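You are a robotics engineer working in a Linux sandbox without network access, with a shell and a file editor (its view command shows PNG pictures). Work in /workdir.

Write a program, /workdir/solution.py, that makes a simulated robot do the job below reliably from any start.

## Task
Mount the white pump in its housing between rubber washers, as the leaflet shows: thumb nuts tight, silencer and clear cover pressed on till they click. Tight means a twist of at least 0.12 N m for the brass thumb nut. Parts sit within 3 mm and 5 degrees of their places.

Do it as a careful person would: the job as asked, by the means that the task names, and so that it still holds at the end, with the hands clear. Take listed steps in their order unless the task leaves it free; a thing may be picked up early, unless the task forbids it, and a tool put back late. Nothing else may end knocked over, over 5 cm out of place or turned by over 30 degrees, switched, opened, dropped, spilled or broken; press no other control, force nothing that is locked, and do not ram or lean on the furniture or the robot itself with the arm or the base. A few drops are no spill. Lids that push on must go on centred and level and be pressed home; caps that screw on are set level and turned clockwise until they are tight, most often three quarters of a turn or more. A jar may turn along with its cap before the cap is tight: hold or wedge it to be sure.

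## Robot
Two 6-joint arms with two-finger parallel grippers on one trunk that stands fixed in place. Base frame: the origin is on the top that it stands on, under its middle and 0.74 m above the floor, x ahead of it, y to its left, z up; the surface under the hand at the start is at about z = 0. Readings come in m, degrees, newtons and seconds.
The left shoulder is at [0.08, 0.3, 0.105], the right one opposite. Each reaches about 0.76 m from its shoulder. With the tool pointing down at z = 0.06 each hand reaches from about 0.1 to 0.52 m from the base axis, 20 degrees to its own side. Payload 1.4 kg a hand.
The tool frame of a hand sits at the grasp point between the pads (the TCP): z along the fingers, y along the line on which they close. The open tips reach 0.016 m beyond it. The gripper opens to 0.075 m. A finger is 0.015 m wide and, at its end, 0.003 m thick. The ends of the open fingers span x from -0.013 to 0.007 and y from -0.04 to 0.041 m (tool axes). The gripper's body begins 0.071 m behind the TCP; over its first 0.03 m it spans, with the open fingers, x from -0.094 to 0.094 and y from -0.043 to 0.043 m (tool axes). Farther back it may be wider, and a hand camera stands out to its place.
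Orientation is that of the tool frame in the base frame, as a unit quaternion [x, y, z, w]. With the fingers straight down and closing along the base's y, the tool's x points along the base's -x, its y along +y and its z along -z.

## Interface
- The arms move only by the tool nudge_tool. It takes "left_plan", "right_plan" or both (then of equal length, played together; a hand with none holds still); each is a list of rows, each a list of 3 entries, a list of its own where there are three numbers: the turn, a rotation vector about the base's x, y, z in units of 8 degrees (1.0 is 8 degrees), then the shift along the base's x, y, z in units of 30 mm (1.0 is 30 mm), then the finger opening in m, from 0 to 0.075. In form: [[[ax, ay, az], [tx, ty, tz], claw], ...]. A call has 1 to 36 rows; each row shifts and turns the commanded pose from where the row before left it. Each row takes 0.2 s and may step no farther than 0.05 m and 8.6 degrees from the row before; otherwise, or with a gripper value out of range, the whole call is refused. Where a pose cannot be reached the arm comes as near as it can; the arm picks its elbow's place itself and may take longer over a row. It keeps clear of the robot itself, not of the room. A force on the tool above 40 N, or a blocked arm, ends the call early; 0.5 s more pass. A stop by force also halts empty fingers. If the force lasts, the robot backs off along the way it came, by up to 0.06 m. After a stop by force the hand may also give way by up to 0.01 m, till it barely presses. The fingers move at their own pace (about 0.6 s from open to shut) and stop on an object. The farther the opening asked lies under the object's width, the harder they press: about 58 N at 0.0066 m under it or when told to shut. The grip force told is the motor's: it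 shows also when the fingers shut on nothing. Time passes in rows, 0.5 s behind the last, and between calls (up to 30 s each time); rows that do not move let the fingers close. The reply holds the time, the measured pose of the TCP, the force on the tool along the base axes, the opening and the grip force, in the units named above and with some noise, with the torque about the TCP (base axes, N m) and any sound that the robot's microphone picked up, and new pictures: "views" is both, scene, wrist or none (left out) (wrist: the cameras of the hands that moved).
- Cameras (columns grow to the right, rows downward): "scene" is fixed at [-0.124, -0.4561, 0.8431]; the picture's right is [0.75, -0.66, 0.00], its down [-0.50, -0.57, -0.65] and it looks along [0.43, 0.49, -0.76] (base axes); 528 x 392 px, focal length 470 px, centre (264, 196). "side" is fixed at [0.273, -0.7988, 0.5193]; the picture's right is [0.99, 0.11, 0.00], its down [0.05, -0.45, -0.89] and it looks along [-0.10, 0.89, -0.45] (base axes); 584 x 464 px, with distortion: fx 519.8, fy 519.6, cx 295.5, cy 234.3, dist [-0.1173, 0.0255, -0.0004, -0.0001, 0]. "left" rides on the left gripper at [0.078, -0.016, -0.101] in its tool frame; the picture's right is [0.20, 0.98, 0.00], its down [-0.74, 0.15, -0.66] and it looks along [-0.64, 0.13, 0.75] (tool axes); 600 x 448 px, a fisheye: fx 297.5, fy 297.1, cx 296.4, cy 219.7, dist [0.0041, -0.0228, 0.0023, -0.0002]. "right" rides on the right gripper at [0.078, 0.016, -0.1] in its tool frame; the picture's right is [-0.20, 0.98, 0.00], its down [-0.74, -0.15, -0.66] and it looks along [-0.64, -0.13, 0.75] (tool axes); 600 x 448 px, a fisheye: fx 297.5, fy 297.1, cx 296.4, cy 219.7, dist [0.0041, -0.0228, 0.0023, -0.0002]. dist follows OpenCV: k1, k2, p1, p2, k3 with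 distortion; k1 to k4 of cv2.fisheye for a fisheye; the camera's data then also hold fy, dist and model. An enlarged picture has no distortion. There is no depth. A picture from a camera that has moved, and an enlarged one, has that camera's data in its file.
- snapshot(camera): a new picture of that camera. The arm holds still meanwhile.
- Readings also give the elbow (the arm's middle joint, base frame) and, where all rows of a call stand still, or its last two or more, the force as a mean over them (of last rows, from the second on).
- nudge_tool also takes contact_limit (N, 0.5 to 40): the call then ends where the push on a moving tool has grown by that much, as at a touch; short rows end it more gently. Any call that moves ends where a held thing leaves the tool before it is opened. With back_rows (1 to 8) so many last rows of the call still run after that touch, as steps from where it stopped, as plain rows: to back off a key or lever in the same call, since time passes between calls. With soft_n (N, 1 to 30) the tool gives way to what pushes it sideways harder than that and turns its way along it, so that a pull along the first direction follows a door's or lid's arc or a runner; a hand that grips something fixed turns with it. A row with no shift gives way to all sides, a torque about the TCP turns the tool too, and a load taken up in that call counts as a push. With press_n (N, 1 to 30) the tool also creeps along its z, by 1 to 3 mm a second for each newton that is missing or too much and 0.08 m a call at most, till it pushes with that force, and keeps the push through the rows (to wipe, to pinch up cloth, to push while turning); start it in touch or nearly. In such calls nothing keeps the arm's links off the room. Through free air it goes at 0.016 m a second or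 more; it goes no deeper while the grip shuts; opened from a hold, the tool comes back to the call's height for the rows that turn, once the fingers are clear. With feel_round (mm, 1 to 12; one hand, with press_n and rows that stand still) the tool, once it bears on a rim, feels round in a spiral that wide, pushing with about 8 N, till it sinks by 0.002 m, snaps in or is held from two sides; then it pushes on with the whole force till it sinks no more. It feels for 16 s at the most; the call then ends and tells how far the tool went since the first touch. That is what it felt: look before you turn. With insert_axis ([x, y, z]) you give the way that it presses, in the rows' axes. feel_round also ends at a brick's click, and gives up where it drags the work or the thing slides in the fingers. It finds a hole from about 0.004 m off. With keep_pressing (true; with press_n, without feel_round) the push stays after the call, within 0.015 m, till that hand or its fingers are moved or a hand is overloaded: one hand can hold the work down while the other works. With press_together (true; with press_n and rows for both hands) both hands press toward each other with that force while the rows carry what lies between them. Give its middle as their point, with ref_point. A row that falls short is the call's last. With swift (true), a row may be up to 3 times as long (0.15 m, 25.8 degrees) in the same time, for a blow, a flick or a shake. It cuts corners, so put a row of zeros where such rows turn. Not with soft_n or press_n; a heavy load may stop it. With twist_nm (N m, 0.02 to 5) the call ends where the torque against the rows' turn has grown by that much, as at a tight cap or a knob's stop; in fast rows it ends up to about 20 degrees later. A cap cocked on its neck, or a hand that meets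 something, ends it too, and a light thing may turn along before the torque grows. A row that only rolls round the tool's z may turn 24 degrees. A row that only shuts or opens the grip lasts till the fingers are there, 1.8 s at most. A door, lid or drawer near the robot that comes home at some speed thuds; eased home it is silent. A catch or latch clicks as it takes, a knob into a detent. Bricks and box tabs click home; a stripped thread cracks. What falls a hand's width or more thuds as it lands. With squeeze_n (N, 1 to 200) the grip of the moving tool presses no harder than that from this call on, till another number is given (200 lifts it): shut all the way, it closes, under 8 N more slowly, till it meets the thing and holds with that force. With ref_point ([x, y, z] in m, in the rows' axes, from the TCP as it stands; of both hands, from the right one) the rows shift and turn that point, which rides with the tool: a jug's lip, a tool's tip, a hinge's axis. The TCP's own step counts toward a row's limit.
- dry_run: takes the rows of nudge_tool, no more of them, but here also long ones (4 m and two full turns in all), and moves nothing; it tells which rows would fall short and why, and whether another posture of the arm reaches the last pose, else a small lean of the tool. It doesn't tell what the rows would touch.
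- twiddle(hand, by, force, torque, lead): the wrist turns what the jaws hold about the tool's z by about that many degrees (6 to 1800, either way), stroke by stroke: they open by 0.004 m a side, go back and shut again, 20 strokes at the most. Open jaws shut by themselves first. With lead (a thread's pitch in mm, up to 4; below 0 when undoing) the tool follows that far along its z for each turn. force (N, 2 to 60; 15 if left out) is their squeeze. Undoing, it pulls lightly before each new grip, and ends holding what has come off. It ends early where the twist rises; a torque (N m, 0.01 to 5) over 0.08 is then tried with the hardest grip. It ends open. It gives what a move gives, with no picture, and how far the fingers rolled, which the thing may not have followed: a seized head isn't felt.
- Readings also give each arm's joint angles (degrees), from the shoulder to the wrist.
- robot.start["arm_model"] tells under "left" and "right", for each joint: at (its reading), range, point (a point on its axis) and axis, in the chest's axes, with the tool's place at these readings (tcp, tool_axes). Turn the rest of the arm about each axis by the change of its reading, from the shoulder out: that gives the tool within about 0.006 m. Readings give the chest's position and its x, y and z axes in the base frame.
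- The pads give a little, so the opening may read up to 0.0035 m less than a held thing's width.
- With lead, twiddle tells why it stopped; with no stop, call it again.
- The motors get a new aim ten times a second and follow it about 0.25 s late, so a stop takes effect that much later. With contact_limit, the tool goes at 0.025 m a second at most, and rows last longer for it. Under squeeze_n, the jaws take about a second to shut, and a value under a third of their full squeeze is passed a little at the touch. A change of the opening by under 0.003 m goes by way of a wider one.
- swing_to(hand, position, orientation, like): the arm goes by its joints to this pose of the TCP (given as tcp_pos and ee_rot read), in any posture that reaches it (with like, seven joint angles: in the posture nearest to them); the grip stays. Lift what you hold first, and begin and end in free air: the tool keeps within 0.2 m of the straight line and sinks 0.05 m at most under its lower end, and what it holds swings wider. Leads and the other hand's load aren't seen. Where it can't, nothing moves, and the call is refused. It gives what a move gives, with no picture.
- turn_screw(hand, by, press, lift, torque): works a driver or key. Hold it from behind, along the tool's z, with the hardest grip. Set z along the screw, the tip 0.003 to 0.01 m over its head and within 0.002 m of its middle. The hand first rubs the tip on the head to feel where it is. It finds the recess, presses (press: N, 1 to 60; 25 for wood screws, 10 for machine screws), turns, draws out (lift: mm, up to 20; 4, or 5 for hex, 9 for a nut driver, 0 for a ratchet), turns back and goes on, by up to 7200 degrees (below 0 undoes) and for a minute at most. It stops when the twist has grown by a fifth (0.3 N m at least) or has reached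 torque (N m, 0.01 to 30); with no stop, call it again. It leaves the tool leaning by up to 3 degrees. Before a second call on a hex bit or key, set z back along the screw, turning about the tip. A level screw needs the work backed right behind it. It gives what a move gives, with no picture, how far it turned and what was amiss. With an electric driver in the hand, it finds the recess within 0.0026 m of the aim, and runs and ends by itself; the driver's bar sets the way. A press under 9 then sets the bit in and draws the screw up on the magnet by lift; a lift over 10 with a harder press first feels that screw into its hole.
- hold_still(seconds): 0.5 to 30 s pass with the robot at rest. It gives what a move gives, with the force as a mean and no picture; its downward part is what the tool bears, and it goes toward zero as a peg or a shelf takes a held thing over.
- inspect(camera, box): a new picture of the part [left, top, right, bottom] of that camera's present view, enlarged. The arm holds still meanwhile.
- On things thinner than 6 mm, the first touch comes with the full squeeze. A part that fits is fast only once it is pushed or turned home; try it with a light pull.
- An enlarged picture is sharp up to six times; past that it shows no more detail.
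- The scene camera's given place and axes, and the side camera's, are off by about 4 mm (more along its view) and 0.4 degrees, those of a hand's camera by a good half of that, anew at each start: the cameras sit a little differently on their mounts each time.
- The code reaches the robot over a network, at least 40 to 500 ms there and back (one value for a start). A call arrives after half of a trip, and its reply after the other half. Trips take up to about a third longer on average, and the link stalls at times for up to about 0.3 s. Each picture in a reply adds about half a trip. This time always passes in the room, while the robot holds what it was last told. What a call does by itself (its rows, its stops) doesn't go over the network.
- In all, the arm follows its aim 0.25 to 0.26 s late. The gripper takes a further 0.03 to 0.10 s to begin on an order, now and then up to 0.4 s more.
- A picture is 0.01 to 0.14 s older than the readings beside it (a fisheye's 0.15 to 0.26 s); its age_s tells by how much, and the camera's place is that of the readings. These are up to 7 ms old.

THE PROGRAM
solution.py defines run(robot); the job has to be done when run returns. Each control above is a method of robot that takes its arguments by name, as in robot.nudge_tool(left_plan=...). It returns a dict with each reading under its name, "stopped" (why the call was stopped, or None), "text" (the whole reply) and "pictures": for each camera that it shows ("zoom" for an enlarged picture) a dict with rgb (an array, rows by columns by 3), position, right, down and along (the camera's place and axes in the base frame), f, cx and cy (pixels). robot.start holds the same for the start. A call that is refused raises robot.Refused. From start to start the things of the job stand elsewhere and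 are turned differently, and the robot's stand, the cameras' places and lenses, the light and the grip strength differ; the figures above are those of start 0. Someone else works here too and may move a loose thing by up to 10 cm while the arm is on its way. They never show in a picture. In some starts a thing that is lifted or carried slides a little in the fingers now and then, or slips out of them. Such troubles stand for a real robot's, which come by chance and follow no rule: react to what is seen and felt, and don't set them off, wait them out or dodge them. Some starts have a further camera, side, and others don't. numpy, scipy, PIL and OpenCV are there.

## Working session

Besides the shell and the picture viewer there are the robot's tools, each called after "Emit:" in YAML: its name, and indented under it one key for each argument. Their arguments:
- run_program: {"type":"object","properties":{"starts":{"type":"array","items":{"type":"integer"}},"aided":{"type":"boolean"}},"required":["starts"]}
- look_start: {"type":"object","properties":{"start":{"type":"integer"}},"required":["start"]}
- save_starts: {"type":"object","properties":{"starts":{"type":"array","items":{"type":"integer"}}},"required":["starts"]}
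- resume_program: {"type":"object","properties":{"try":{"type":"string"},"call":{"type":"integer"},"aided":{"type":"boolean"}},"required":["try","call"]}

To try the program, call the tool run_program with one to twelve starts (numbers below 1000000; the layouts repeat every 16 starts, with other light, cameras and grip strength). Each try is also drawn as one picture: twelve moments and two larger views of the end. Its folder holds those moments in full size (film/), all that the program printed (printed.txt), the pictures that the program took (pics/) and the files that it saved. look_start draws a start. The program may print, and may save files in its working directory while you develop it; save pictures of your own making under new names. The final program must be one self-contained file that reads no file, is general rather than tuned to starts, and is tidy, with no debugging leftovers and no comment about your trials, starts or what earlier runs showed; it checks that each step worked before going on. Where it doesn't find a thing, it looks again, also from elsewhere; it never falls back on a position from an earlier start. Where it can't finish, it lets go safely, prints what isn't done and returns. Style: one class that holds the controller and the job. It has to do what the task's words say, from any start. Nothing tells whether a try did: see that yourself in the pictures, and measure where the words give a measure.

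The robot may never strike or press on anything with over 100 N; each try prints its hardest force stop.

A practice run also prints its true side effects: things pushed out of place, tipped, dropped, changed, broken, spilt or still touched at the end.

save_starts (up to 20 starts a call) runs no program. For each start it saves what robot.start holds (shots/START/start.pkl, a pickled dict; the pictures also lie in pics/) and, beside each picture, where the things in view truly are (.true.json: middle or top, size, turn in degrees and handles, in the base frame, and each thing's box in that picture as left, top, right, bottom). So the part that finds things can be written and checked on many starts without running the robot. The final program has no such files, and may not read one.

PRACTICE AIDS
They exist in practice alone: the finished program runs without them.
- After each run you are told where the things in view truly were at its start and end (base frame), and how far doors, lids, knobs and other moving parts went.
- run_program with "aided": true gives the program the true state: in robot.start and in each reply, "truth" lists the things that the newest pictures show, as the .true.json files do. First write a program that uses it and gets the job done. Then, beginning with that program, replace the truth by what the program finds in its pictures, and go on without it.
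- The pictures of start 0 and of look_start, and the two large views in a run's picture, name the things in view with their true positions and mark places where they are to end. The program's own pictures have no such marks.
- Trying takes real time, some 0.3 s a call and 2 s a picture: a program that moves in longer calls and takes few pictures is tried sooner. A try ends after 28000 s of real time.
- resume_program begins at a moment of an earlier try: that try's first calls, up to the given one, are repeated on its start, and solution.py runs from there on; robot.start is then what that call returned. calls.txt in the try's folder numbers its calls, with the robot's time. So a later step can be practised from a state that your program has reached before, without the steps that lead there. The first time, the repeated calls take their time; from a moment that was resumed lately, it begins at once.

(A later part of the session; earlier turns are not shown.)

Emit:
run_program:
  starts: [49,50,52,54,58,60,61,62,63,64]
  aided: true

```text
start 49: the program ran to its end; ended at 1309 s after 757 calls; force stops 0; side effects: none; picture: runs/030_start49/film.png
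truly, at the start (base frame, m): thick rubber washer middle [0.182, 0.235, 0.01], turned -58.0 degrees; thick rubber washer middle [0.204, 0.199, 0.01], turned -58.0 degrees; thick rubber washer middle [0.226, 0.164, 0.01], turned -58.0 degrees; thick rubber washer middle [0.218, 0.257, 0.01], turned -58.0 degrees; thick rubber washer middle [0.24, 0.221, 0.01], turned -58.0 degrees; thick rubber washer middle [0.262, 0.186, 0.01], turned -58.0 degrees; white pump middle [0.389, 0.264, 0.012], turned -53.0 degrees; brass thumb nut middle [0.17, -0.119, 0.006], turned -58.0 degrees; brass thumb nut middle [0.327, -0.136, 0.006], turned -69.0 degrees; brass thumb nut middle [0.242, -0.185, 0.006], turned -53.0 degrees; blue silencer middle [0.124, -0.181, 0.008], turned 158.0 degrees; clear pump cover middle [0.355, -0.24, 0.036], turned 96.0 degrees; yellow washer carrier middle [0.222, 0.21, 0.006], turned -58.0 degrees; black pump housing middle [0.32, -0.02, 0.056], turned -90.0 degrees; leaflet middle [0.617, -0.037, 0.133], turned -90.0 degrees
truly, at the end (base frame, m): thick rubber washer middle [0.299, -0.057, 0.075], turned 100.0 degrees; thick rubber washer middle [0.298, 0.016, 0.075], turned -96.0 degrees; thick rubber washer middle [0.362, -0.02, 0.063], turned -158.0 degrees; thick rubber washer middle [0.363, -0.02, 0.075], turned 17.0 degrees; thick rubber washer middle [0.299, -0.058, 0.063], turned -16.0 degrees; thick rubber washer middle [0.298, 0.016, 0.063], turned -76.0 degrees; white pump middle [0.331, -0.021, 0.079], turned -89.0 degrees; brass thumb nut middle [0.363, -0.019, 0.085], turned -105.0 degrees; brass thumb nut middle [0.298, 0.017, 0.085], turned -119.0 degrees; brass thumb nut middle [0.299, -0.058, 0.085], turned 165.0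 degrees; blue silencer middle [0.32, -0.021, 0.093], turned -163.0 degrees; clear pump cover middle [0.32, -0.02, 0.087], turned 130.0 degrees; yellow washer carrier middle [0.22, 0.212, 0.006], turned -58.0 degrees; black pump housing middle [0.32, -0.02, 0.056], turned -89.0 degrees
DROP washer [207.6 207.1  83.1] 15
mount a washer: the washer slipped out of the fingers
DROP washer [185.8 241.8  68. ] 20
mount a washer: the washer slipped out of the fingers
mount a washer: the washer is not recognised in the hand
DROP nut [ 337.6 -128.6  100.7] 27
mount a nut: the nut slipped out of the fingers
mount a nut: the nut slipped out of the fingers
mount a nut: the nut is not home
mount a nut: the nut slipped out of the fingers
DROP nut [ 253.  -179.1   75.9] 17
mount a nut: the nut slipped out of the fingers
mount a nut: the nut slipped out of the fingers
DROP silencer [ 135.2 -171.2   63.7] 37
mount a silencer: the silencer slipped out of the fingers
The pump is mounted.
calls 758 pics 214 real 2000 cpu 150

start 50: the program ran to its end; ended at 955 s after 581 calls; force stops 0; side effects: none; picture: runs/030_start50/film.png
truly, at the start (base frame, m): thick rubber washer middle [0.28, 0.191, 0.01], turned -82.0 degrees; thick rubber washer middle [0.286, 0.149, 0.01], turned -82.0 degrees; thick rubber washer middle [0.292, 0.108, 0.01], turned -82.0 degrees; thick rubber washer middle [0.336, 0.206, 0.01], turned -82.0 degrees; thick rubber washer middle [0.327, 0.155, 0.01], turned -82.0 degrees; thick rubber washer middle [0.333, 0.114, 0.01], turned -82.0 degrees; white pump middle [0.442, 0.198, 0.012], turned -84.0 degrees; brass thumb nut middle [0.371, -0.15, 0.006], turned -106.0 degrees; brass thumb nut middle [0.197, -0.107, 0.006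], turned -55.0 degrees; brass thumb nut middle [0.223, -0.203, 0.006], turned 146.0 degrees; blue silencer middle [0.183, -0.252, 0.008], turned -96.0 degrees; clear pump cover middle [0.414, -0.275, 0.036], turned -112.0 degrees; yellow washer carrier middle [0.307, 0.152, 0.006], turned -82.0 degrees; black pump housing middle [0.32, -0.02, 0.056], turned -90.0 degrees; leaflet middle [0.614, -0.02, 0.133], turned -90.0 degrees
truly, at the end (base frame, m): thick rubber washer middle [0.363, -0.02, 0.075], turned 172.0 degrees; thick rubber washer middle [0.298, 0.017, 0.063], turned -112.0 degrees; thick rubber washer middle [0.363, -0.019, 0.063], turned -56.0 degrees; thick rubber washer middle [0.299, 0.017, 0.075], turned -113.0 degrees; thick rubber washer middle [0.3, -0.057, 0.063], turned 175.0 degrees; thick rubber washer middle [0.299, -0.057, 0.075], turned -133.0 degrees; white pump middle [0.332, -0.02, 0.079], turned -89.0 degrees; brass thumb nut middle [0.363, -0.02, 0.085], turned -103.0 degrees; brass thumb nut middle [0.299, -0.057, 0.085], turned -131.0 degrees; brass thumb nut middle [0.298, 0.017, 0.085], turned 127.0 degrees; blue silencer middle [0.321, -0.02, 0.093], turned -127.0 degrees; clear pump cover middle [0.32, -0.02, 0.087], turned -67.0 degrees; yellow washer carrier middle [0.304, 0.152, 0.006], turned -83.0 degrees; black pump housing middle [0.32, -0.02, 0.056], turned -90.0 degrees
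DROP washer [324.6 109.4 113.2] 15
mount a washer: the washer slipped out of the fingers
DROP washer [330.6  96.5 108.4] 7
mount a washer: the washer slipped out of the fingers
DROP nut [ 190.1 -107.9  103.1] 9
mount a nut: the nut slipped out of the fingers
DROP nut [186.2 -87.9 118. ] 10
mount a nut: the nut slipped out of the fingers
DROP silencer [ 173.5 -255.3   68. ] 4
mount a silencer: the silencer slipped out of the fingers
The pump is mounted.
calls 582 pics 174 real 1647 cpu 94

start 52: the program ran to its end; ended at 1407 s after 679 calls; force stops 2, the hardest at 48 N; side effects: none; picture: runs/030_start52/film.png
truly, at the start (base frame, m): thick rubber washer middle [0.244, 0.184, 0.01], turned -93.0 degrees; thick rubber washer middle [0.241, 0.142, 0.01], turned -93.0 degrees; thick rubber washer middle [0.239, 0.1, 0.01], turned -93.0 degrees; thick rubber washer middle [0.286, 0.181, 0.01], turned -93.0 degrees; thick rubber washer middle [0.283, 0.14, 0.01], turned -93.0 degrees; thick rubber washer middle [0.281, 0.098, 0.01], turned -93.0 degrees; white pump middle [0.39, 0.133, 0.012], turned 165.0 degrees; brass thumb nut middle [0.328, -0.122, 0.006], turned -112.0 degrees; brass thumb nut middle [0.214, -0.226, 0.006], turned 102.0 degrees; brass thumb nut middle [0.179, -0.174, 0.006], turned -96.0 degrees; blue silencer middle [0.356, -0.357, 0.008], turned 111.0 degrees; clear pump cover middle [0.363, -0.228, 0.036], turned -103.0 degrees; yellow washer carrier middle [0.262, 0.141, 0.006], turned -93.0 degrees; black pump housing middle [0.32, -0.02, 0.056], turned -90.0 degrees; leaflet middle [0.606, -0.014, 0.133], turned -88.0 degrees
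truly, at the end (base frame, m): thick rubber washer middle [0.299, -0.057, 0.075], turned -80.0 degrees; thick rubber washer middle [0.299, -0.058, 0.063], turned -40.0 degrees; thick rubber washer middle [0.298, 0.017, 0.075], turned -26.0 degrees; thick rubber washer middle [0.363, -0.019, 0.075], turned -112.0 degrees; thick rubber washer middle [0.299, 0.017, 0.063], turned -108.0 degrees; thick rubber washer middle [0.363, -0.02, 0.063], turned -70.0 degrees; white pump middle [0.314, -0.011, 0.079], turned 31.0 degrees; brass thumb nut middle [0.298, 0.017, 0.085], turned -115.0 degrees; brass thumb nut middle [0.299, -0.057, 0.085], turned 74.0 degrees; brass thumb nut middle [0.363, -0.019, 0.085], turned 160.0 degrees; blue silencer middle [0.32, -0.02, 0.093], turned -101.0 degrees; clear pump cover middle [0.32, -0.02, 0.087], turned -64.0 degrees; yellow washer carrier middle [0.264, 0.142, 0.006], turned -93.0 degrees; black pump housing middle [0.32, -0.02, 0.056], turned -89.0 degrees
DROP washer [248.5  96.   92.5] 19
mount a washer: the washer slipped out of the fingers
DROP washer [255.9 179.7  81.1] 29
mount a washer: the washer slipped out of the fingers
mount a nut: the fingers do not get about the part
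DROP nut [ 329.7 -130.2   72.4] 1
mount a nut: the nut slipped out of the fingers
mount a nut: stopped in row 4 (right hand): the force on the tool passed its limit at 48 N (the readings are from after the stop); the commanded pose is now the measured one
mount a nut: the nut slipped out of the fingers
mount a nut: the fingers do not get about the part
a view is left out: stopped in row 1 (right hand): the force on the tool passed its limit at 40 N (the readings are from after the stop); the commanded pose is now the measured one
DROP nut [ 198.8 -228.1   54.3] 40
mount a nut: the nut slipped out of the fingers
DROP silencer [ 350.6 -369.8   94.8] 30
mount a silencer: the silencer slipped out of the fingers
mount a silencer: the fingers do not get about the part
The pump is mounted.
calls 680 pics 199 real 2075 cpu 188

start 54: the program ran to its end; ended at 1239 s after 644 calls; force stops 0; side effects: none; picture: runs/030_start54/film.png
truly, at the start (base frame, m): thick rubber washer middle [0.16, 0.171, 0.01], turned -76.0 degrees; thick rubber washer middle [0.17, 0.131, 0.01], turned -76.0 degrees; thick rubber washer middle [0.18, 0.09, 0.01], turned -76.0 degrees; thick rubber washer middle [0.201, 0.181, 0.01], turned -76.0 degrees; thick rubber washer middle [0.211, 0.14, 0.01], turned -76.0 degrees; thick rubber washer middle [0.221, 0.1, 0.01], turned -76.0 degrees; white pump middle [0.336, 0.149, 0.012], turned -38.0 degrees; brass thumb nut middle [0.135, -0.125, 0.006], turned -122.0 degrees; brass thumb nut middle [0.203, -0.263, 0.006], turned -100.0 degrees; brass thumb nut middle [0.269, -0.203, 0.006], turned -62.0 degrees; blue silencer middle [0.251, -0.267, 0.008], turned 65.0 degrees; clear pump cover middle [0.386, -0.267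, 0.036], turned -82.0 degrees; black pump housing middle [0.32, -0.07, 0.056], turned -90.0 degrees; yellow washer carrier middle [0.19, 0.135, 0.006], turned -76.0 degrees; leaflet middle [0.614, -0.07, 0.133], turned -90.0 degrees
truly, at the end (base frame, m): thick rubber washer middle [0.362, -0.071, 0.075], turned 123.0 degrees; thick rubber washer middle [0.299, -0.107, 0.063], turned -114.0 degrees; thick rubber washer middle [0.363, -0.071, 0.063], turned -143.0 degrees; thick rubber washer middle [0.299, -0.107, 0.075], turned 45.0 degrees; thick rubber washer middle [0.299, -0.033, 0.063], turned -72.0 degrees; thick rubber washer middle [0.298, -0.034, 0.075], turned -173.0 degrees; white pump middle [0.331, -0.071, 0.079], turned -90.0 degrees; brass thumb nut middle [0.363, -0.071, 0.085], turned 96.0 degrees; brass thumb nut middle [0.299, -0.033, 0.085], turned -86.0 degrees; brass thumb nut middle [0.298, -0.107, 0.085], turned 160.0 degrees; blue silencer middle [0.32, -0.071, 0.093], turned -82.0 degrees; clear pump cover middle [0.32, -0.07, 0.087], turned -46.0 degrees; yellow washer carrier middle [0.194, -0.107, 0.008], turned 12.0 degrees; black pump housing middle [0.32, -0.07, 0.056], turned -90.0 degrees
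DROP washer [221.1 103.7 105.8] 28
mount a washer: the washer slipped out of the fingers
DROP washer [200.8 184.7 118.8] 10
mount a washer: the washer slipped out of the fingers
mount a washer: the washer is not where it was
DROP nut [ 274.4 -200.7   59. ] 21
mount a nut: the nut slipped out of the fingers
mount a nut: the fingers do not get about the part
DROP nut [ 323.8 -383.4  116.7] 23
mount a nut: the nut slipped out of the fingers
DROP silencer [ 256.8 -265.4   85.2] 25
mount a silencer: the silencer slipped out of the fingers
The pump is mounted.
calls 645 pics 196 real 1968 cpu 144

start 58: the program ran to its end; ended at 1547 s after 815 calls; force stops 0; side effects: none; picture: runs/030_start58/film.png
truly, at the start (base frame, m): thick rubber washer middle [0.179, 0.212, 0.01], turned -31.0 degrees; thick rubber washer middle [0.192, 0.155, 0.01], turned -90.0 degrees; thick rubber washer middle [0.192, 0.113, 0.01], turned -90.0 degrees; thick rubber washer middle [0.234, 0.198, 0.01], turned -90.0 degrees; thick rubber washer middle [0.234, 0.156, 0.01], turned -90.0 degrees; thick rubber washer middle [0.234, 0.114, 0.01], turned -90.0 degrees; white pump middle [0.41, 0.164, 0.012], turned -46.0 degrees; brass thumb nut middle [0.167, -0.03, 0.006], turned -55.0 degrees; brass thumb nut middle [0.269, -0.128, 0.006], turned -109.0 degrees; brass thumb nut middle [0.147, -0.155, 0.006], turned -126.0 degrees; blue silencer middle [0.224, -0.296, 0.008], turned -89.0 degrees; clear pump cover middle [0.384, -0.202, 0.036], turned -84.0 degrees; yellow washer carrier middle [0.213, 0.155, 0.006], turned -90.0 degrees; leaflet middle [0.608, -0.101, 0.133], turned -86.0 degrees; black pump housing middle [0.32, -0.02, 0.056], turned -90.0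 degrees
truly, at the end (base frame, m): thick rubber washer middle [0.3, -0.057, 0.075], turned -4.0 degrees; thick rubber washer middle [0.3, -0.058, 0.063], turned 6.0 degrees; thick rubber washer middle [0.298, 0.017, 0.075], turned -118.0 degrees; thick rubber washer middle [0.363, -0.019, 0.075], turned -104.0 degrees; thick rubber washer middle [0.298, 0.016, 0.063], turned -101.0 degrees; thick rubber washer middle [0.363, -0.019, 0.063], turned -113.0 degrees; white pump middle [0.315, -0.01, 0.079], turned 31.0 degrees; brass thumb nut middle [0.298, 0.017, 0.085], turned 167.0 degrees; brass thumb nut middle [0.299, -0.058, 0.085], turned 37.0 degrees; brass thumb nut middle [0.363, -0.019, 0.085], turned 157.0 degrees; blue silencer middle [0.32, -0.019, 0.093], turned -176.0 degrees; clear pump cover middle [0.32, -0.02, 0.087], turned -53.0 degrees; yellow washer carrier middle [0.215, 0.145, 0.006], turned -90.0 degrees; black pump housing middle [0.32, -0.02, 0.056], turned -89.0 degrees; leaflet middle [0.608, -0.101, 0.133], turned -86.0 degrees
DROP washer [194.7 104.6  77.3] 24
mount a washer: the washer slipped out of the fingers
mount a washer: the fingers do not get about the part
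mount a washer: the fingers do not get about the part
DROP washer [187.7 194.5  71. ] 8
mount a washer: the washer slipped out of the fingers
mount a nut: the fingers do not get about the part
DROP nut [164.9 -35.1 110.6] 31
mount a nut: the nut slipped out of the fingers
mount a nut: the nut is not where it was
DROP nut [ 256.5 -136.8   60.4] 23
mount a nut: the nut slipped out of the fingers
mount a nut: the fingers do not get about the part
mount a nut: the nut is not home
DROP silencer [ 205.2 -300.7   87.6] 38
mount a silencer: the silencer slipped out of the fingers
The pump is mounted.
calls 816 pics 280 real 2321 cpu 203

start 60: the program ran to its end; ended at 1096 s after 689 calls; force stops 0; side effects: none; picture: runs/030_start60/film.png
truly, at the start (base frame, m): thick rubber washer middle [0.253, 0.101, 0.01], turned -114.0 degrees; thick rubber washer middle [0.236, 0.063, 0.01], turned -114.0 degrees; thick rubber washer middle [0.219, 0.025, 0.01], turned -114.0 degrees; thick rubber washer middle [0.292, 0.084, 0.01], turned -114.0 degrees; thick rubber washer middle [0.274, 0.046, 0.01], turned -114.0 degrees; thick rubber washer middle [0.257, 0.008, 0.01], turned -114.0 degrees; white pump middle [0.413, 0.024, 0.012], turned -65.0 degrees; brass thumb nut middle [0.287, -0.229, 0.006], turned -69.0 degrees; brass thumb nut middle [0.2, -0.215, 0.006], turned -120.0 degrees; brass thumb nut middle [0.266, -0.289, 0.006], turned -128.0 degrees; blue silencer middle [0.127, -0.377, 0.008], turned -126.0 degrees; clear pump cover middle [0.41, -0.298, 0.036], turned -149.0 degrees; black pump housing middle [0.32, -0.12, 0.056], turned -90.0 degrees; yellow washer carrier middle [0.255, 0.055, 0.006], turned -114.0 degrees;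 leaflet middle [0.615, -0.051, 0.133], turned -90.0 degrees
truly, at the end (base frame, m): thick rubber washer middle [0.298, -0.084, 0.075], turned -133.0 degrees; thick rubber washer middle [0.3, -0.157, 0.063], turned -147.0 degrees; thick rubber washer middle [0.298, -0.083, 0.063], turned -135.0 degrees; thick rubber washer middle [0.363, -0.119, 0.075], turned -142.0 degrees; thick rubber washer middle [0.3, -0.157, 0.075], turned -116.0 degrees; thick rubber washer middle [0.363, -0.119, 0.063], turned -139.0 degrees; white pump middle [0.331, -0.12, 0.079], turned -89.0 degrees; brass thumb nut middle [0.298, -0.083, 0.085], turned 18.0 degrees; brass thumb nut middle [0.363, -0.119, 0.085], turned -117.0 degrees; brass thumb nut middle [0.299, -0.158, 0.085], turned 103.0 degrees; blue silencer middle [0.321, -0.12, 0.093], turned -45.0 degrees; clear pump cover middle [0.32, -0.12, 0.087], turned -115.0 degrees; black pump housing middle [0.32, -0.12, 0.056], turned -89.0 degrees; yellow washer carrier middle [0.26, 0.053, 0.006], turned -114.0 degrees
DROP washer [273.   43.1 109. ] 28
mount a washer: the washer slipped out of the fingers
DROP washer [277.   49.4  59.4] 12
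mount a washer: the washer slipped out of the fingers
DROP nut [ 284.2 -231.7   93.6] 6
mount a nut: the nut slipped out of the fingers
DROP nut [ 263.1 -296.2  116.2] 38
mount a nut: the nut slipped out of the fingers
DROP silencer [ 119.6 -385.3  114.9] 13
mount a silencer: the silencer slipped out of the fingers
The pump is mounted.
calls 690 pics 168 real 1726 cpu 129

start 61: the program ran to its end; ended at 1190 s after 591 calls; force stops 0; side effects: none; picture: runs/030_start61/film.png
truly, at the start (base frame, m): thick rubber washer middle [0.148, 0.006, 0.01], turned 66.0 degrees; thick rubber washer middle [0.129, -0.057, 0.01], turned -103.0 degrees; thick rubber washer middle [0.128, -0.103, 0.01], turned 2.0 degrees; thick rubber washer middle [0.199, -0.025, 0.01], turned -104.0 degrees; thick rubber washer middle [0.189, -0.066, 0.01], turned -104.0 degrees; thick rubber washer middle [0.179, -0.106, 0.01], turned -104.0 degrees; white pump middle [0.395, -0.018, 0.012], turned -48.0 degrees; brass thumb nut middle [0.203, -0.329, 0.006], turned -113.0 degrees; brass thumb nut middle [0.195, -0.447, 0.006], turned -128.0 degrees; brass thumb nut middle [0.201, -0.515, 0.006], turned 75.0 degrees; blue silencer middle [0.114, -0.421, 0.008], turned 51.0 degrees; clear pump cover middle [0.372, -0.5, 0.036], turned 84.0 degrees; black pump housing middle [0.32, -0.22, 0.056], turned -90.0 degrees; leaflet middle [0.618, -0.279, 0.133], turned -89.0 degrees; yellow washer carrier middle [0.169, -0.061, 0.006], turned -104.0 degrees
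truly, at the end (base frame, m): thick rubber washer middle [0.297, -0.184, 0.075], turned -43.0 degrees; thick rubber washer middle [0.363, -0.219, 0.075], turned -134.0 degrees; thick rubber washer middle [0.298, -0.183, 0.063], turned -9.0 degrees; thick rubber washer middle [0.299, -0.257, 0.063], turned -154.0 degrees; thick rubber washer middle [0.363, -0.22, 0.063], turned -146.0 degrees; thick rubber washer middle [0.299, -0.258, 0.075], turned -152.0 degrees; white pump middle [0.33, -0.22, 0.079], turned -89.0 degrees; brass thumb nut middle [0.299, -0.258, 0.085], turned -140.0 degrees; brass thumb nut middle [0.363, -0.219, 0.085], turned -104.0 degrees; brass thumb nut middle [0.298, -0.183, 0.085], turned 113.0 degrees; blue silencer middle [0.319, -0.22, 0.093], turned 3.0 degrees; clear pump cover middle [0.32, -0.22, 0.087], turned 131.0 degrees; black pump housing middle [0.32, -0.22, 0.056], turned -89.0 degrees; leaflet middle [0.618, -0.279, 0.133], turned -89.0 degrees; yellow washer carrier middle [0.172, -0.062, 0.006], turned -105.0 degrees
DROP washer [ 193.5 -104.3   74. ] 21
mount a washer: the washer slipped out of the fingers
DROP washer [160.    8.   61.2] 19
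mount a washer: the washer slipped out of the fingers
DROP nut [ 223.1 -326.9   89.7] 19
mount a nut: the nut slipped out of the fingers
DROP nut [ 259.9 -336.3   60. ] 1
mount a nut: the nut slipped out of the fingers
mount a silencer: the silencer is not where it was
DROP silencer [ 127.1 -491.8   89.6] 37
mount a silencer: the silencer slipped out of the fingers
The pump is mounted.
calls 592 pics 179 real 1746 cpu 132

start 62: the program ran to its end; ended at 1433 s after 827 calls; force stops 0; side effects: none; picture: runs/030_start62/film.png
truly, at the start (base frame, m): thick rubber washer middle [0.181, 0.198, 0.01], turned -99.0 degrees; thick rubber washer middle [0.214, 0.146, 0.01], turned -62.0 degrees; thick rubber washer middle [0.234, 0.109, 0.01], turned -62.0 degrees; thick rubber washer middle [0.231, 0.203, 0.01], turned -62.0 degrees; thick rubber washer middle [0.251, 0.166, 0.01], turned -62.0 degrees; thick rubber washer middle [0.271, 0.129, 0.01], turned -62.0 degrees; white pump middle [0.538, 0.185, 0.012], turned -70.0 degrees; brass thumb nut middle [0.193, -0.104, 0.006], turned 175.0 degrees; brass thumb nut middle [0.165, -0.153, 0.006], turned -115.0 degrees; brass thumb nut middle [0.244, -0.193, 0.006], turned -64.0 degrees; blue silencer middle [0.146, -0.262, 0.008], turned 10.0 degrees; clear pump cover middle [0.382, -0.257, 0.036], turned -82.0 degrees; yellow washer carrier middle [0.233, 0.156, 0.006], turned -62.0 degrees; leaflet middle [0.6, -0.099, 0.133], turned -90.0 degrees; black pump housing middle [0.32, -0.02, 0.056], turned -90.0 degrees
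truly, at the end (base frame, m): thick rubber washer middle [0.299, 0.017, 0.075], turned -31.0 degrees; thick rubber washer middle [0.298, 0.017, 0.063], turned -67.0 degrees; thick rubber washer middle [0.363, -0.02, 0.063], turned -85.0 degrees; thick rubber washer middle [0.363, -0.02, 0.075], turned 30.0 degrees; thick rubber washer middle [0.299, -0.057, 0.063], turned -171.0 degrees; thick rubber washer middle [0.3, -0.057, 0.075], turned -90.0 degrees; white pump middle [0.331, -0.02, 0.079], turned -89.0 degrees; brass thumb nut middle [0.298, 0.017, 0.085], turned 120.0 degrees; brass thumb nut middle [0.299, -0.057, 0.085], turned -100.0 degrees; brass thumb nut middle [0.363, -0.019, 0.085], turned -102.0 degrees; blue silencer middle [0.321, -0.02, 0.093], turned 129.0 degrees; clear pump cover middle [0.32, -0.02, 0.087], turned -43.0 degrees; yellow washer carrier middle [0.233, 0.156, 0.006], turned -62.0 degrees; black pump housing middle [0.32, -0.02, 0.056], turned -89.0 degrees
DROP washer [267.7 130.8  84.8] 10
mount a washer: the washer slipped out of the fingers
mount a pump: the pump is not where it was
mount a washer: the fingers do not get about the part
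DROP washer [174.  199.2  97.4] 39
mount a washer: the washer slipped out of the fingers
DROP nut [ 193.3 -107.    84.2] 28
mount a nut: the nut slipped out of the fingers
DROP nut [ 164.8 -156.9  112.5] 10
mount a nut: the nut slipped out of the fingers
mount a nut: the nut is not home
mount a nut: the nut is not home
DROP silencer [ 142.9 -260.9  111.8] 24
mount a silencer: the silencer slipped out of the fingers
The pump is mounted.
calls 828 pics 248 real 2155 cpu 196

start 63: the program ran to its end; ended at 946 s after 528 calls; force stops 0; side effects: none; picture: runs/030_start63/film.png
truly, at the start (base frame, m): thick rubber washer middle [0.189, 0.143, 0.01], turned -84.0 degrees; thick rubber washer middle [0.194, 0.102, 0.01], turned -84.0 degrees; thick rubber washer middle [0.199, 0.06, 0.01], turned -84.0 degrees; thick rubber washer middle [0.231, 0.148, 0.01], turned -84.0 degrees; thick rubber washer middle [0.236, 0.107, 0.01], turned -84.0 degrees; thick rubber washer middle [0.24, 0.065, 0.01], turned -84.0 degrees; white pump middle [0.345, 0.054, 0.012], turned -69.0 degrees; brass thumb nut middle [0.165, -0.103, 0.006], turned 139.0 degrees; brass thumb nut middle [0.25, -0.254, 0.006], turned -119.0 degrees; brass thumb nut middle [0.244, -0.327, 0.006], turned -99.0 degrees; blue silencer middle [0.251, -0.436, 0.008], turned -56.0 degrees; clear pump cover middle [0.386, -0.31, 0.036], turned 109.0 degrees; black pump housing middle [0.32, -0.12, 0.056], turned -90.0 degrees; leaflet middle [0.614, -0.12, 0.133], turned -90.0 degrees; yellow washer carrier middle [0.215, 0.104, 0.006], turned -84.0 degrees
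truly, at the end (base frame, m): thick rubber washer middle [0.297, -0.084, 0.075], turned 46.0 degrees; thick rubber washer middle [0.3, -0.157, 0.063], turned -115.0 degrees; thick rubber washer middle [0.299, -0.157, 0.075], turned -34.0 degrees; thick rubber washer middle [0.363, -0.119, 0.075], turned -34.0 degrees; thick rubber washer middle [0.298, -0.083, 0.063], turned -108.0 degrees; thick rubber washer middle [0.363, -0.119, 0.063], turned -114.0 degrees; white pump middle [0.331, -0.119, 0.079], turned -89.0 degrees; brass thumb nut middle [0.363, -0.119, 0.085], turned 74.0 degrees; brass thumb nut middle [0.298, -0.083, 0.085], turned -50.0 degrees; brass thumb nut middle [0.299, -0.158, 0.085], turned -123.0 degrees; blue silencer middle [0.32, -0.12, 0.093], turned 4.0 degrees; clear pump cover middle [0.32, -0.12, 0.087], turned 144.0 degrees; black pump housing middle [0.32, -0.12, 0.056], turned -89.0 degrees; yellow washer carrier middle [0.214, 0.104, 0.006], turned -85.0 degrees
DROP washer [212.3  67.   82.8] 7
mount a washer: the washer slipped out of the fingers
DROP washer [199.4 152.6  98.2] 31
mount a washer: the washer slipped out of the fingers
DROP nut [ 262.8 -247.1  104.5] 2
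mount a nut: the nut slipped out of the fingers
DROP nut [ 257.8 -323.4  112.4] 8
mount a nut: the nut slipped out of the fingers
DROP silencer [ 264.3 -431.4  108.9] 39
mount a silencer: the silencer slipped out of the fingers
The pump is mounted.
calls 529 pics 157 real 1513 cpu 86

start 64: the program ran to its end; ended at 1063 s after 592 calls; force stops 0; side effects: none; picture: runs/030_start64/film.png
truly, at the start (base frame, m): thick rubber washer middle [0.292, 0.201, 0.01], turned -112.0 degrees; thick rubber washer middle [0.276, 0.162, 0.01], turned -112.0 degrees; thick rubber washer middle [0.26, 0.123, 0.01], turned -112.0 degrees; thick rubber washer middle [0.331, 0.185, 0.01], turned -112.0 degrees; thick rubber washer middle [0.314, 0.146, 0.01], turned -112.0 degrees; thick rubber washer middle [0.298, 0.107, 0.01], turned -112.0 degrees; white pump middle [0.443, 0.236, 0.012], turned -65.0 degrees; brass thumb nut middle [0.148, -0.051, 0.006], turned -119.0 degrees; brass thumb nut middle [0.189, -0.22, 0.006], turned -72.0 degrees; brass thumb nut middle [0.172, -0.174, 0.006], turned -70.0 degrees; blue silencer middle [0.148, -0.232, 0.008], turned -144.0 degrees; clear pump cover middle [0.377, -0.216, 0.036], turned 46.0 degrees; yellow washer carrier middle [0.295, 0.154, 0.006], turned -112.0 degrees; black pump housing middle [0.32, -0.02, 0.056], turned -90.0 degrees; leaflet middle [0.614, -0.02, 0.133], turned -90.0 degrees
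truly, at the end (base frame, m): thick rubber washer middle [0.298, 0.017, 0.075], turned -134.0 degrees; thick rubber washer middle [0.299, -0.057, 0.063], turned -132.0 degrees; thick rubber washer middle [0.363, -0.019, 0.063], turned -165.0 degrees; thick rubber washer middle [0.364, -0.019, 0.075], turned -135.0 degrees; thick rubber washer middle [0.298, 0.018, 0.063], turned 154.0 degrees; thick rubber washer middle [0.299, -0.057, 0.075], turned 7.0 degrees; white pump middle [0.315, -0.029, 0.079], turned 151.0 degrees; brass thumb nut middle [0.299, -0.057, 0.085], turned 108.0 degrees; brass thumb nut middle [0.298, 0.017, 0.085], turned -72.0 degrees; brass thumb nut middle [0.363, -0.019, 0.085], turned -102.0 degrees; blue silencer middle [0.32, -0.019, 0.093], turned 12.0 degrees; clear pump cover middle [0.32, -0.02, 0.087], turned 78.0 degrees; yellow washer carrier middle [0.294, 0.155, 0.006], turned -113.0 degrees; black pump housing middle [0.32, -0.02, 0.056], turned -89.0 degrees
DROP washer [304.8 101.5  90.3] 22
mount a washer: the washer slipped out of the fingers
DROP washer [308.4 116.9 117.3] 37
mount a washer: the washer slipped out of the fingers
DROP nut [148.7 -56.2  96.6] 19
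mount a nut: the nut slipped out of the fingers
DROP nut [164.   -6.7  81.3] 21
mount a nut: the nut slipped out of the fingers
DROP silencer [ 149.8 -235.4   66. ] 37
mount a silencer: the silencer slipped out of the fingers
The pump is mounted.
calls 593 pics 167 real 1623 cpu 111
```

```bash
cd /workdir && cat lg.sh; cp -r src src_ctx8a; grep -n -v "^#[0-9]*   \|housing right\|housing left" runs/030_start54/log.txt | sed -n 8,110p | cut -c1-190
```

```text
#!/bin/bash
# lg.sh RUN [pattern]: the main lines of a run's log
grep -E "${2:-STATE|GRIP|SINK|SEEN|LINED|stopped|TEXT|^[a-zA-Z]|FAILED}" /workdir/runs/$1*/log.txt | cut -c1-${W:-170}
29:#38 LOOK right [ 296.7 -101.3  159.5] 130 zooms 13 lacking {'washer': 1, 'silencer': 1, 'cover': 1, 'pump': 1}
40:#50 LOOK right [ 297.4 -100.2  159.9] 86 zooms 10 lacking {'washer': 1, 'silencer': 1, 'cover': 1}
43:#54 LOOK right [345.1 -62.5 160.4] -6 zooms 2 lacking {'washer': 1}
45:#57 LOOK right [ 297.5 -100.8  157.8] 40 zooms 1 lacking {}
46:   FOUND was[212 139   7] was[171 129   7] was[201 180   7] was[222  99   7] was[181  89   7] nut[ 138 -125    1] nut[ 208 -262    2] nut[ 274 -202    2] pum[331 144   1] sil[ 256 -266   
47:#57 GRIP washer [222.   98.6   7.3]  right yaw 68 tilt 0 dry runs 0
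49:#60 settle x1 [0.4 0.2 2.6]mm [ 0.3 -0.4  0. ]deg
51:#64 settle x3 [ 0.7 -0.4 -0.9]mm [-0.2 -0.   0. ]deg
54:#67 HELD w 0.0178 [-0.9 -0.1 16.5]mm [-0.8 -0.8 68. ]deg
55:DROP washer [221.1 103.7 105.8] 28
56:mount a washer: the washer slipped out of the fingers
67:#72 MEAS washer True [225.9 112.4  12.3] [ 0. -0.  1.] TRUTH [224. 110.  10.] tilt 0 yaw -68.0
68:#72 LOOK right [215.3 -30.6 159.1] 15 zooms 1 lacking {}
69:   FOUND was[212 139   7] was[171 129   7] was[201 180   7] was[181  89   7] nut[ 138 -125    1] nut[ 208 -262    2] nut[ 274 -202    2] pum[331 144   1] sil[ 256 -266   -1] cov[ 392 -264
70:#72 GRIP washer [181.4  88.6   7.2]  right yaw 73 tilt 0 dry runs 0
72:#75 settle x1 [0.  0.4 0.2]mm [ 0.2  0.1 -0.4]deg
74:#78 settle x2 [ 0.4 -0.1  0. ]mm [ 0.  -0.2  0.2]deg
77:#81 HELD w 0.0175 [-0.1 -0.  17.1]mm [-0.9 -0.4 73.1]deg
81:#86 settle x3 [0.5 0.7 0.3]mm [-0.1 -0.1 -0.2]deg
85:#88 settle x1 [0.3 0.6 0.2]mm [-0.1 -0.1 -0. ]deg
89:#89 LINED x7 [ 0.1  0.9 -0.1]mm [ 0.1 -0.1 -0. ]deg
90:#90 SINK to 78.9: z 81.7 [-0.8 -0.4 22.9]mm [ 0.1 -0.3  0. ]deg strain [ 0.9  0.5 -2.8] F [0.5, 0.8, 1.7] w 0.0174 
91:#91 SINK to 56.8: z 58.0 [-0.5 -0.1 -0.8]mm [-0.3  0.3  0. ]deg strain [ 1.2  0.5 -4. ] F [1.4, 1.2, 3.7] w 0.0174 
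93:#95 SEEN washer 0.0 [52, 144]
94:#95 STATE == 4 mount a washer t=134 real=216
95:#98 GRIP washer [211.8 139.    7.5]  left yaw -62 tilt 2 dry runs 3
97:#102 settle x1 [-1.1  0.2  0.7]mm [ 0.2 -0.   0. ]deg
99:#104 settle x1 [0.3 0.3 0.1]mm [ 0.2 -0.1  0.1]deg
102:#107 HELD w 0.0173 [-0.   0.1 17.7]mm [ -1.5   2.2 -61.8]deg
106:#112 settle x3 [ 0.3 -2.1  2.7]mm [-0.4 -0.4 -0.1]deg
110:#114 settle x1 [-0.5 -0.4  0.3]mm [ 0.1 -0.1 -0.1]deg
114:#115 LINED x7 [-0.6  0.6 -0.4]mm [ 0.1  0.  -0. ]deg
115:#116 SINK to 78.9: z 78.1 [-0.5  0.8 19.3]mm [ 0.3  0.1 -0. ]deg strain [ 0.5 -0.7  0.8] F [0.9, -3.1, 0.8] w 0.0173 
116:#117 SINK to 56.8: z 59.1 [0.3 0.3 0.3]mm [0.2 0.  0.2]deg strain [ 0.2 -1.  -1.5] F [1.6, -2.9, 0.9] w 0.0173 
118:#121 SEEN washer 0.0 [50, 222]
119:#121 STATE == 5 mount a washer t=175 real=263
120:#121 GRIP washer [171.1 129.1   7.3]  right yaw 75 tilt 0 dry runs 0
122:#125 settle x1 [ 0.4 -0.2 -1.1]mm [ 1.  -0.6 -0.1]deg
124:#127 settle x1 [ 0.3 -0.8  0.1]mm [ 0.3 -0.3 -0. ]deg
127:#130 HELD w 0.0173 [-0.6 -0.1 17.3]mm [-0.4 -0.4 75.6]deg
131:#135 settle x3 [ 0.  -0.7 -0.7]mm [-0.1 -0.1  0. ]deg
135:#139 settle x3 [0.7 0.3 1.4]mm [ 0.2 -0.1 -0.1]deg
139:#140 LINED x9 [-0.2  0.6  1. ]mm [ 0.3  0.1 -0.1]deg
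140:#141 SINK to 78.9: z 80.1 [ 0.3 -0.1 21.3]mm [ 0.  -0.3 -0.2]deg strain [-0.2  0.1 -1.2] F [1.3, 1.4, 1.1] w 0.0173 
141:#142 SINK to 56.8: z 58.4 [ 0.   0.2 -0.4]mm [-0.1 -0.1 -0.2]deg strain [-0.2 -0.2 -2.8] F [1.9, 1.0, 2.7] w 0.0173 
143:#146 SEEN washer 0.0 [33, 76]
144:#146 STATE == 6 mount a pump t=220 real=312
145:#146 GRIP pump [331.  143.8   1. ]  left yaw -120 tilt 0 dry runs 0
147:#151 settle x1 [ 0.3 -0.2 -0.1]mm [-0. -0. -0.]deg
149:#153 settle x1 [-0.8  0.4  0.7]mm [ 0.1  0.  -0.3]deg
152:#156 HELD w 0.0347 [-1.2 -0.1 20.4]mm [   1.     0.8 -172.3]deg
156:#161 settle x3 [-1.  -1.  -0.2]mm [ 0.1 -0.1 -0.3]deg
160:#162 LINED x5 [ 0.2  0.1 -0.2]mm [-0.   0.  -0.1]deg
161:#163 SINK to 78.9: z 76.8 [-0.1  1.2  9. ]mm [ 0.5  0.3 -0.1]deg strain [ 0.  -1.   2.1] F [-1.3, 3.1, -1.3] w 0.0347 
162:#164 SINK to 65.8: z 68.2 [0.2 0.5 0.4]mm [ 0.4  0.1 -0.1]deg strain [-0.2 -1.4 -0.3] F [1.6, -4.9, 1.2] w 0.0347 
165:#168 SEEN pump 0.6 []
166:#168 STATE == 7 mount a washer t=264 real=361
167:#168 GRIP washer [201.2 180.4   6.9]  right yaw 179 tilt 0 dry runs 0
169:#176 settle x3 [-0.5  0.2 -2.7]mm [ 1.6 -0.2  0.3]deg
171:#180 settle x3 [-0.3  0.4 -1.7]mm [ 1.1 -0.3  0.1]deg
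174:#183 HELD w 0.0173 [-0.5 -0.1 17.3]mm [ -1.6   0.3 178.8]deg
175:DROP washer [200.8 184.7 118.8] 10
176:mount a washer: the washer slipped out of the fingers
187:#188 MEAS washer True [192.3 198.2  16.6] [ 0.63 -0.78 -0.01] TRUTH [191. 194.  14.] tilt 90 yaw -142.0
188:#188 LOOK right [245.4  24.  156.9] 15 zooms 1 lacking {}
189:   FOUND nut[ 138 -125    1] nut[ 208 -262    2] nut[ 274 -202    2] sil[ 256 -266   -1] cov[ 392 -264    0] was[162 173   5] was[226 112   8] was[189 202  17]
190:#188 GRIP washer [161.6 172.9   4.8]  right yaw 168 tilt 0 dry runs 0
192:#193 settle x2 [ 0.6  0.5 -0.2]mm [ 0.   0.  -0.3]deg
194:#197 settle x3 [ 0.9 -0.4 -1.5]mm [-0.1 -0.1  0.2]deg
197:#200 HELD w 0.0169 [-0.5 -0.1 18.3]mm [ -0.8  -1.1 167.9]deg
201:#206 settle x3 [-0.1 -0.  -2.5]mm [-0.3  0.5 -0.1]deg
205:#207 LINED x5 [-0.5 -0.3 -3.1]mm [-0.2  0.5 -0.1]deg
206:#208 SINK to 78.9: z 79.3 [ 0.1 -0.3  9.1]mm [-0.2  0.3 -0.2]deg strain [-0.2  0.2 -0.4] F [1.9, 1.6, 0.2] w 0.0169 
207:#209 SINK to 68.2: z 70.3 [0.3 0.  0.1]mm [ 0.2 -0.2 -0.2]deg strain [-0.5  0.2 -2.5] F [6.4, 3.9, 2.7] w 0.0169 
209:#213 SEEN washer 0.0 [50, 133]
210:#213 STATE == 8 mount a washer t=364 real=462
211:#213 GRIP washer [225.9 112.4   7.8]  left yaw -33 tilt 2 dry runs 0
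222:#216 MEAS washer True [225.1 113.3  10.8] [ 0. -0.  1.] TRUTH [225. 110.  10.] tilt 0 yaw -68.0
223:#217 settle x1 [-0.6  0.1  0.4]mm [ 0.  -0.1 -0.1]deg
225:#218 MEAS washer True [224.7 112.9  10.4] [ 0.01 -0.01  1.  ] TRUTH [225. 110.  10.] tilt 0 yaw -68.0
226:#219 settle x1 [0.2 0.3 0. ]mm [ 0.3  0.1 -0.2]deg
229:#222 HELD w 0.0169 [ 2.1 -0.  18.3]mm [  4.4 -12.9 -33. ]deg
233:#227 settle x3 [ 0.6 -1.  -0.8]mm [-0.  -0.1 -0.1]deg
237:#231 settle x3 [-0.6  0.9  0.5]mm [ 0.2 -0.  -0.1]deg
241:#235 settle x3 [-1.1  1.3 -1.5]mm [ 0.4  0.2 -0.2]deg
245:#239 settle x3 [ 0.5 -0.9  0.7]mm [-0.  -0.1  0.1]deg
249:#240 LINED x17 [ 0.2 -0.9  0.5]mm [-0.1  0.  -0. ]deg
250:#241 SINK to 78.9: z 86.8 [ 0.3  0.6 16.6]mm [-0.3 -0.4  0.1]deg strain [-0.2 -0.6 -7.9] F [0.9, -5.5, 6.5] w 0.0168 
251:#242 STIR z 75.9
252:#243 SINK to 68.2: z 71.2 [0. 0. 1.]mm [-0.6 -0.2 -0.1]deg strain [ -0.1  -0.8 -10.9] F [1.5, -2.3, 1.3] w 0.0168 
254:#247 SEEN washer 0.0 [44, 142]
255:#247 STATE == 9 mount a washer t=428 real=550
256:#248 GRIP washer [189.5 201.7  16.6] [ 0.63 -0.78 -0.01] left yaw -37 tilt -32 dry runs 1
267:#250 MEAS washer False [192.3 198.2  16.6] [ 0.63 -0.78 -0.01] TRUTH [221. 185.  10.] tilt 0 yaw 34.0
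268:mount a washer: the washer is not where it was
279:#253 MEAS washer False [114.  382.    8.5] [0. 0. 1.] TRUTH [221. 185.  10.] tilt 0 yaw 34.0
290:#254 MEAS washer True [220.5 187.3  10.5] [0.01 0.   1.  ] TRUTH [221. 185.  10.] tilt 0 yaw 34.0
291:#254 LOOK left [180.5  93.7 158. ] -15 zooms 2 lacking {}
292:   FOUND nut[ 138 -125    1] nut[ 208 -262    2] nut[ 274 -202    2] sil[ 256 -266   -1] cov[ 392 -264    0] was[220 187   6]
293:#256 GRIP washer [220.5 187.2   6. ]  left yaw -80 tilt 18 dry runs 2
304:#258 MEAS washer True [219.6 188.2  10.9] [ 0.   -0.01  1.  ] TRUTH [221. 185.  10.] tilt 0 yaw 34.0
305:#259 settle x1 [-1.  -0.4  0.2]mm [-0.1  0.5 -0.1]deg
307:#260 MEAS washer True [219.7 187.8  10.7] [ 0.   -0.01  1.  ] TRUTH [221. 185.  10.] tilt 0 yaw 34.0
```

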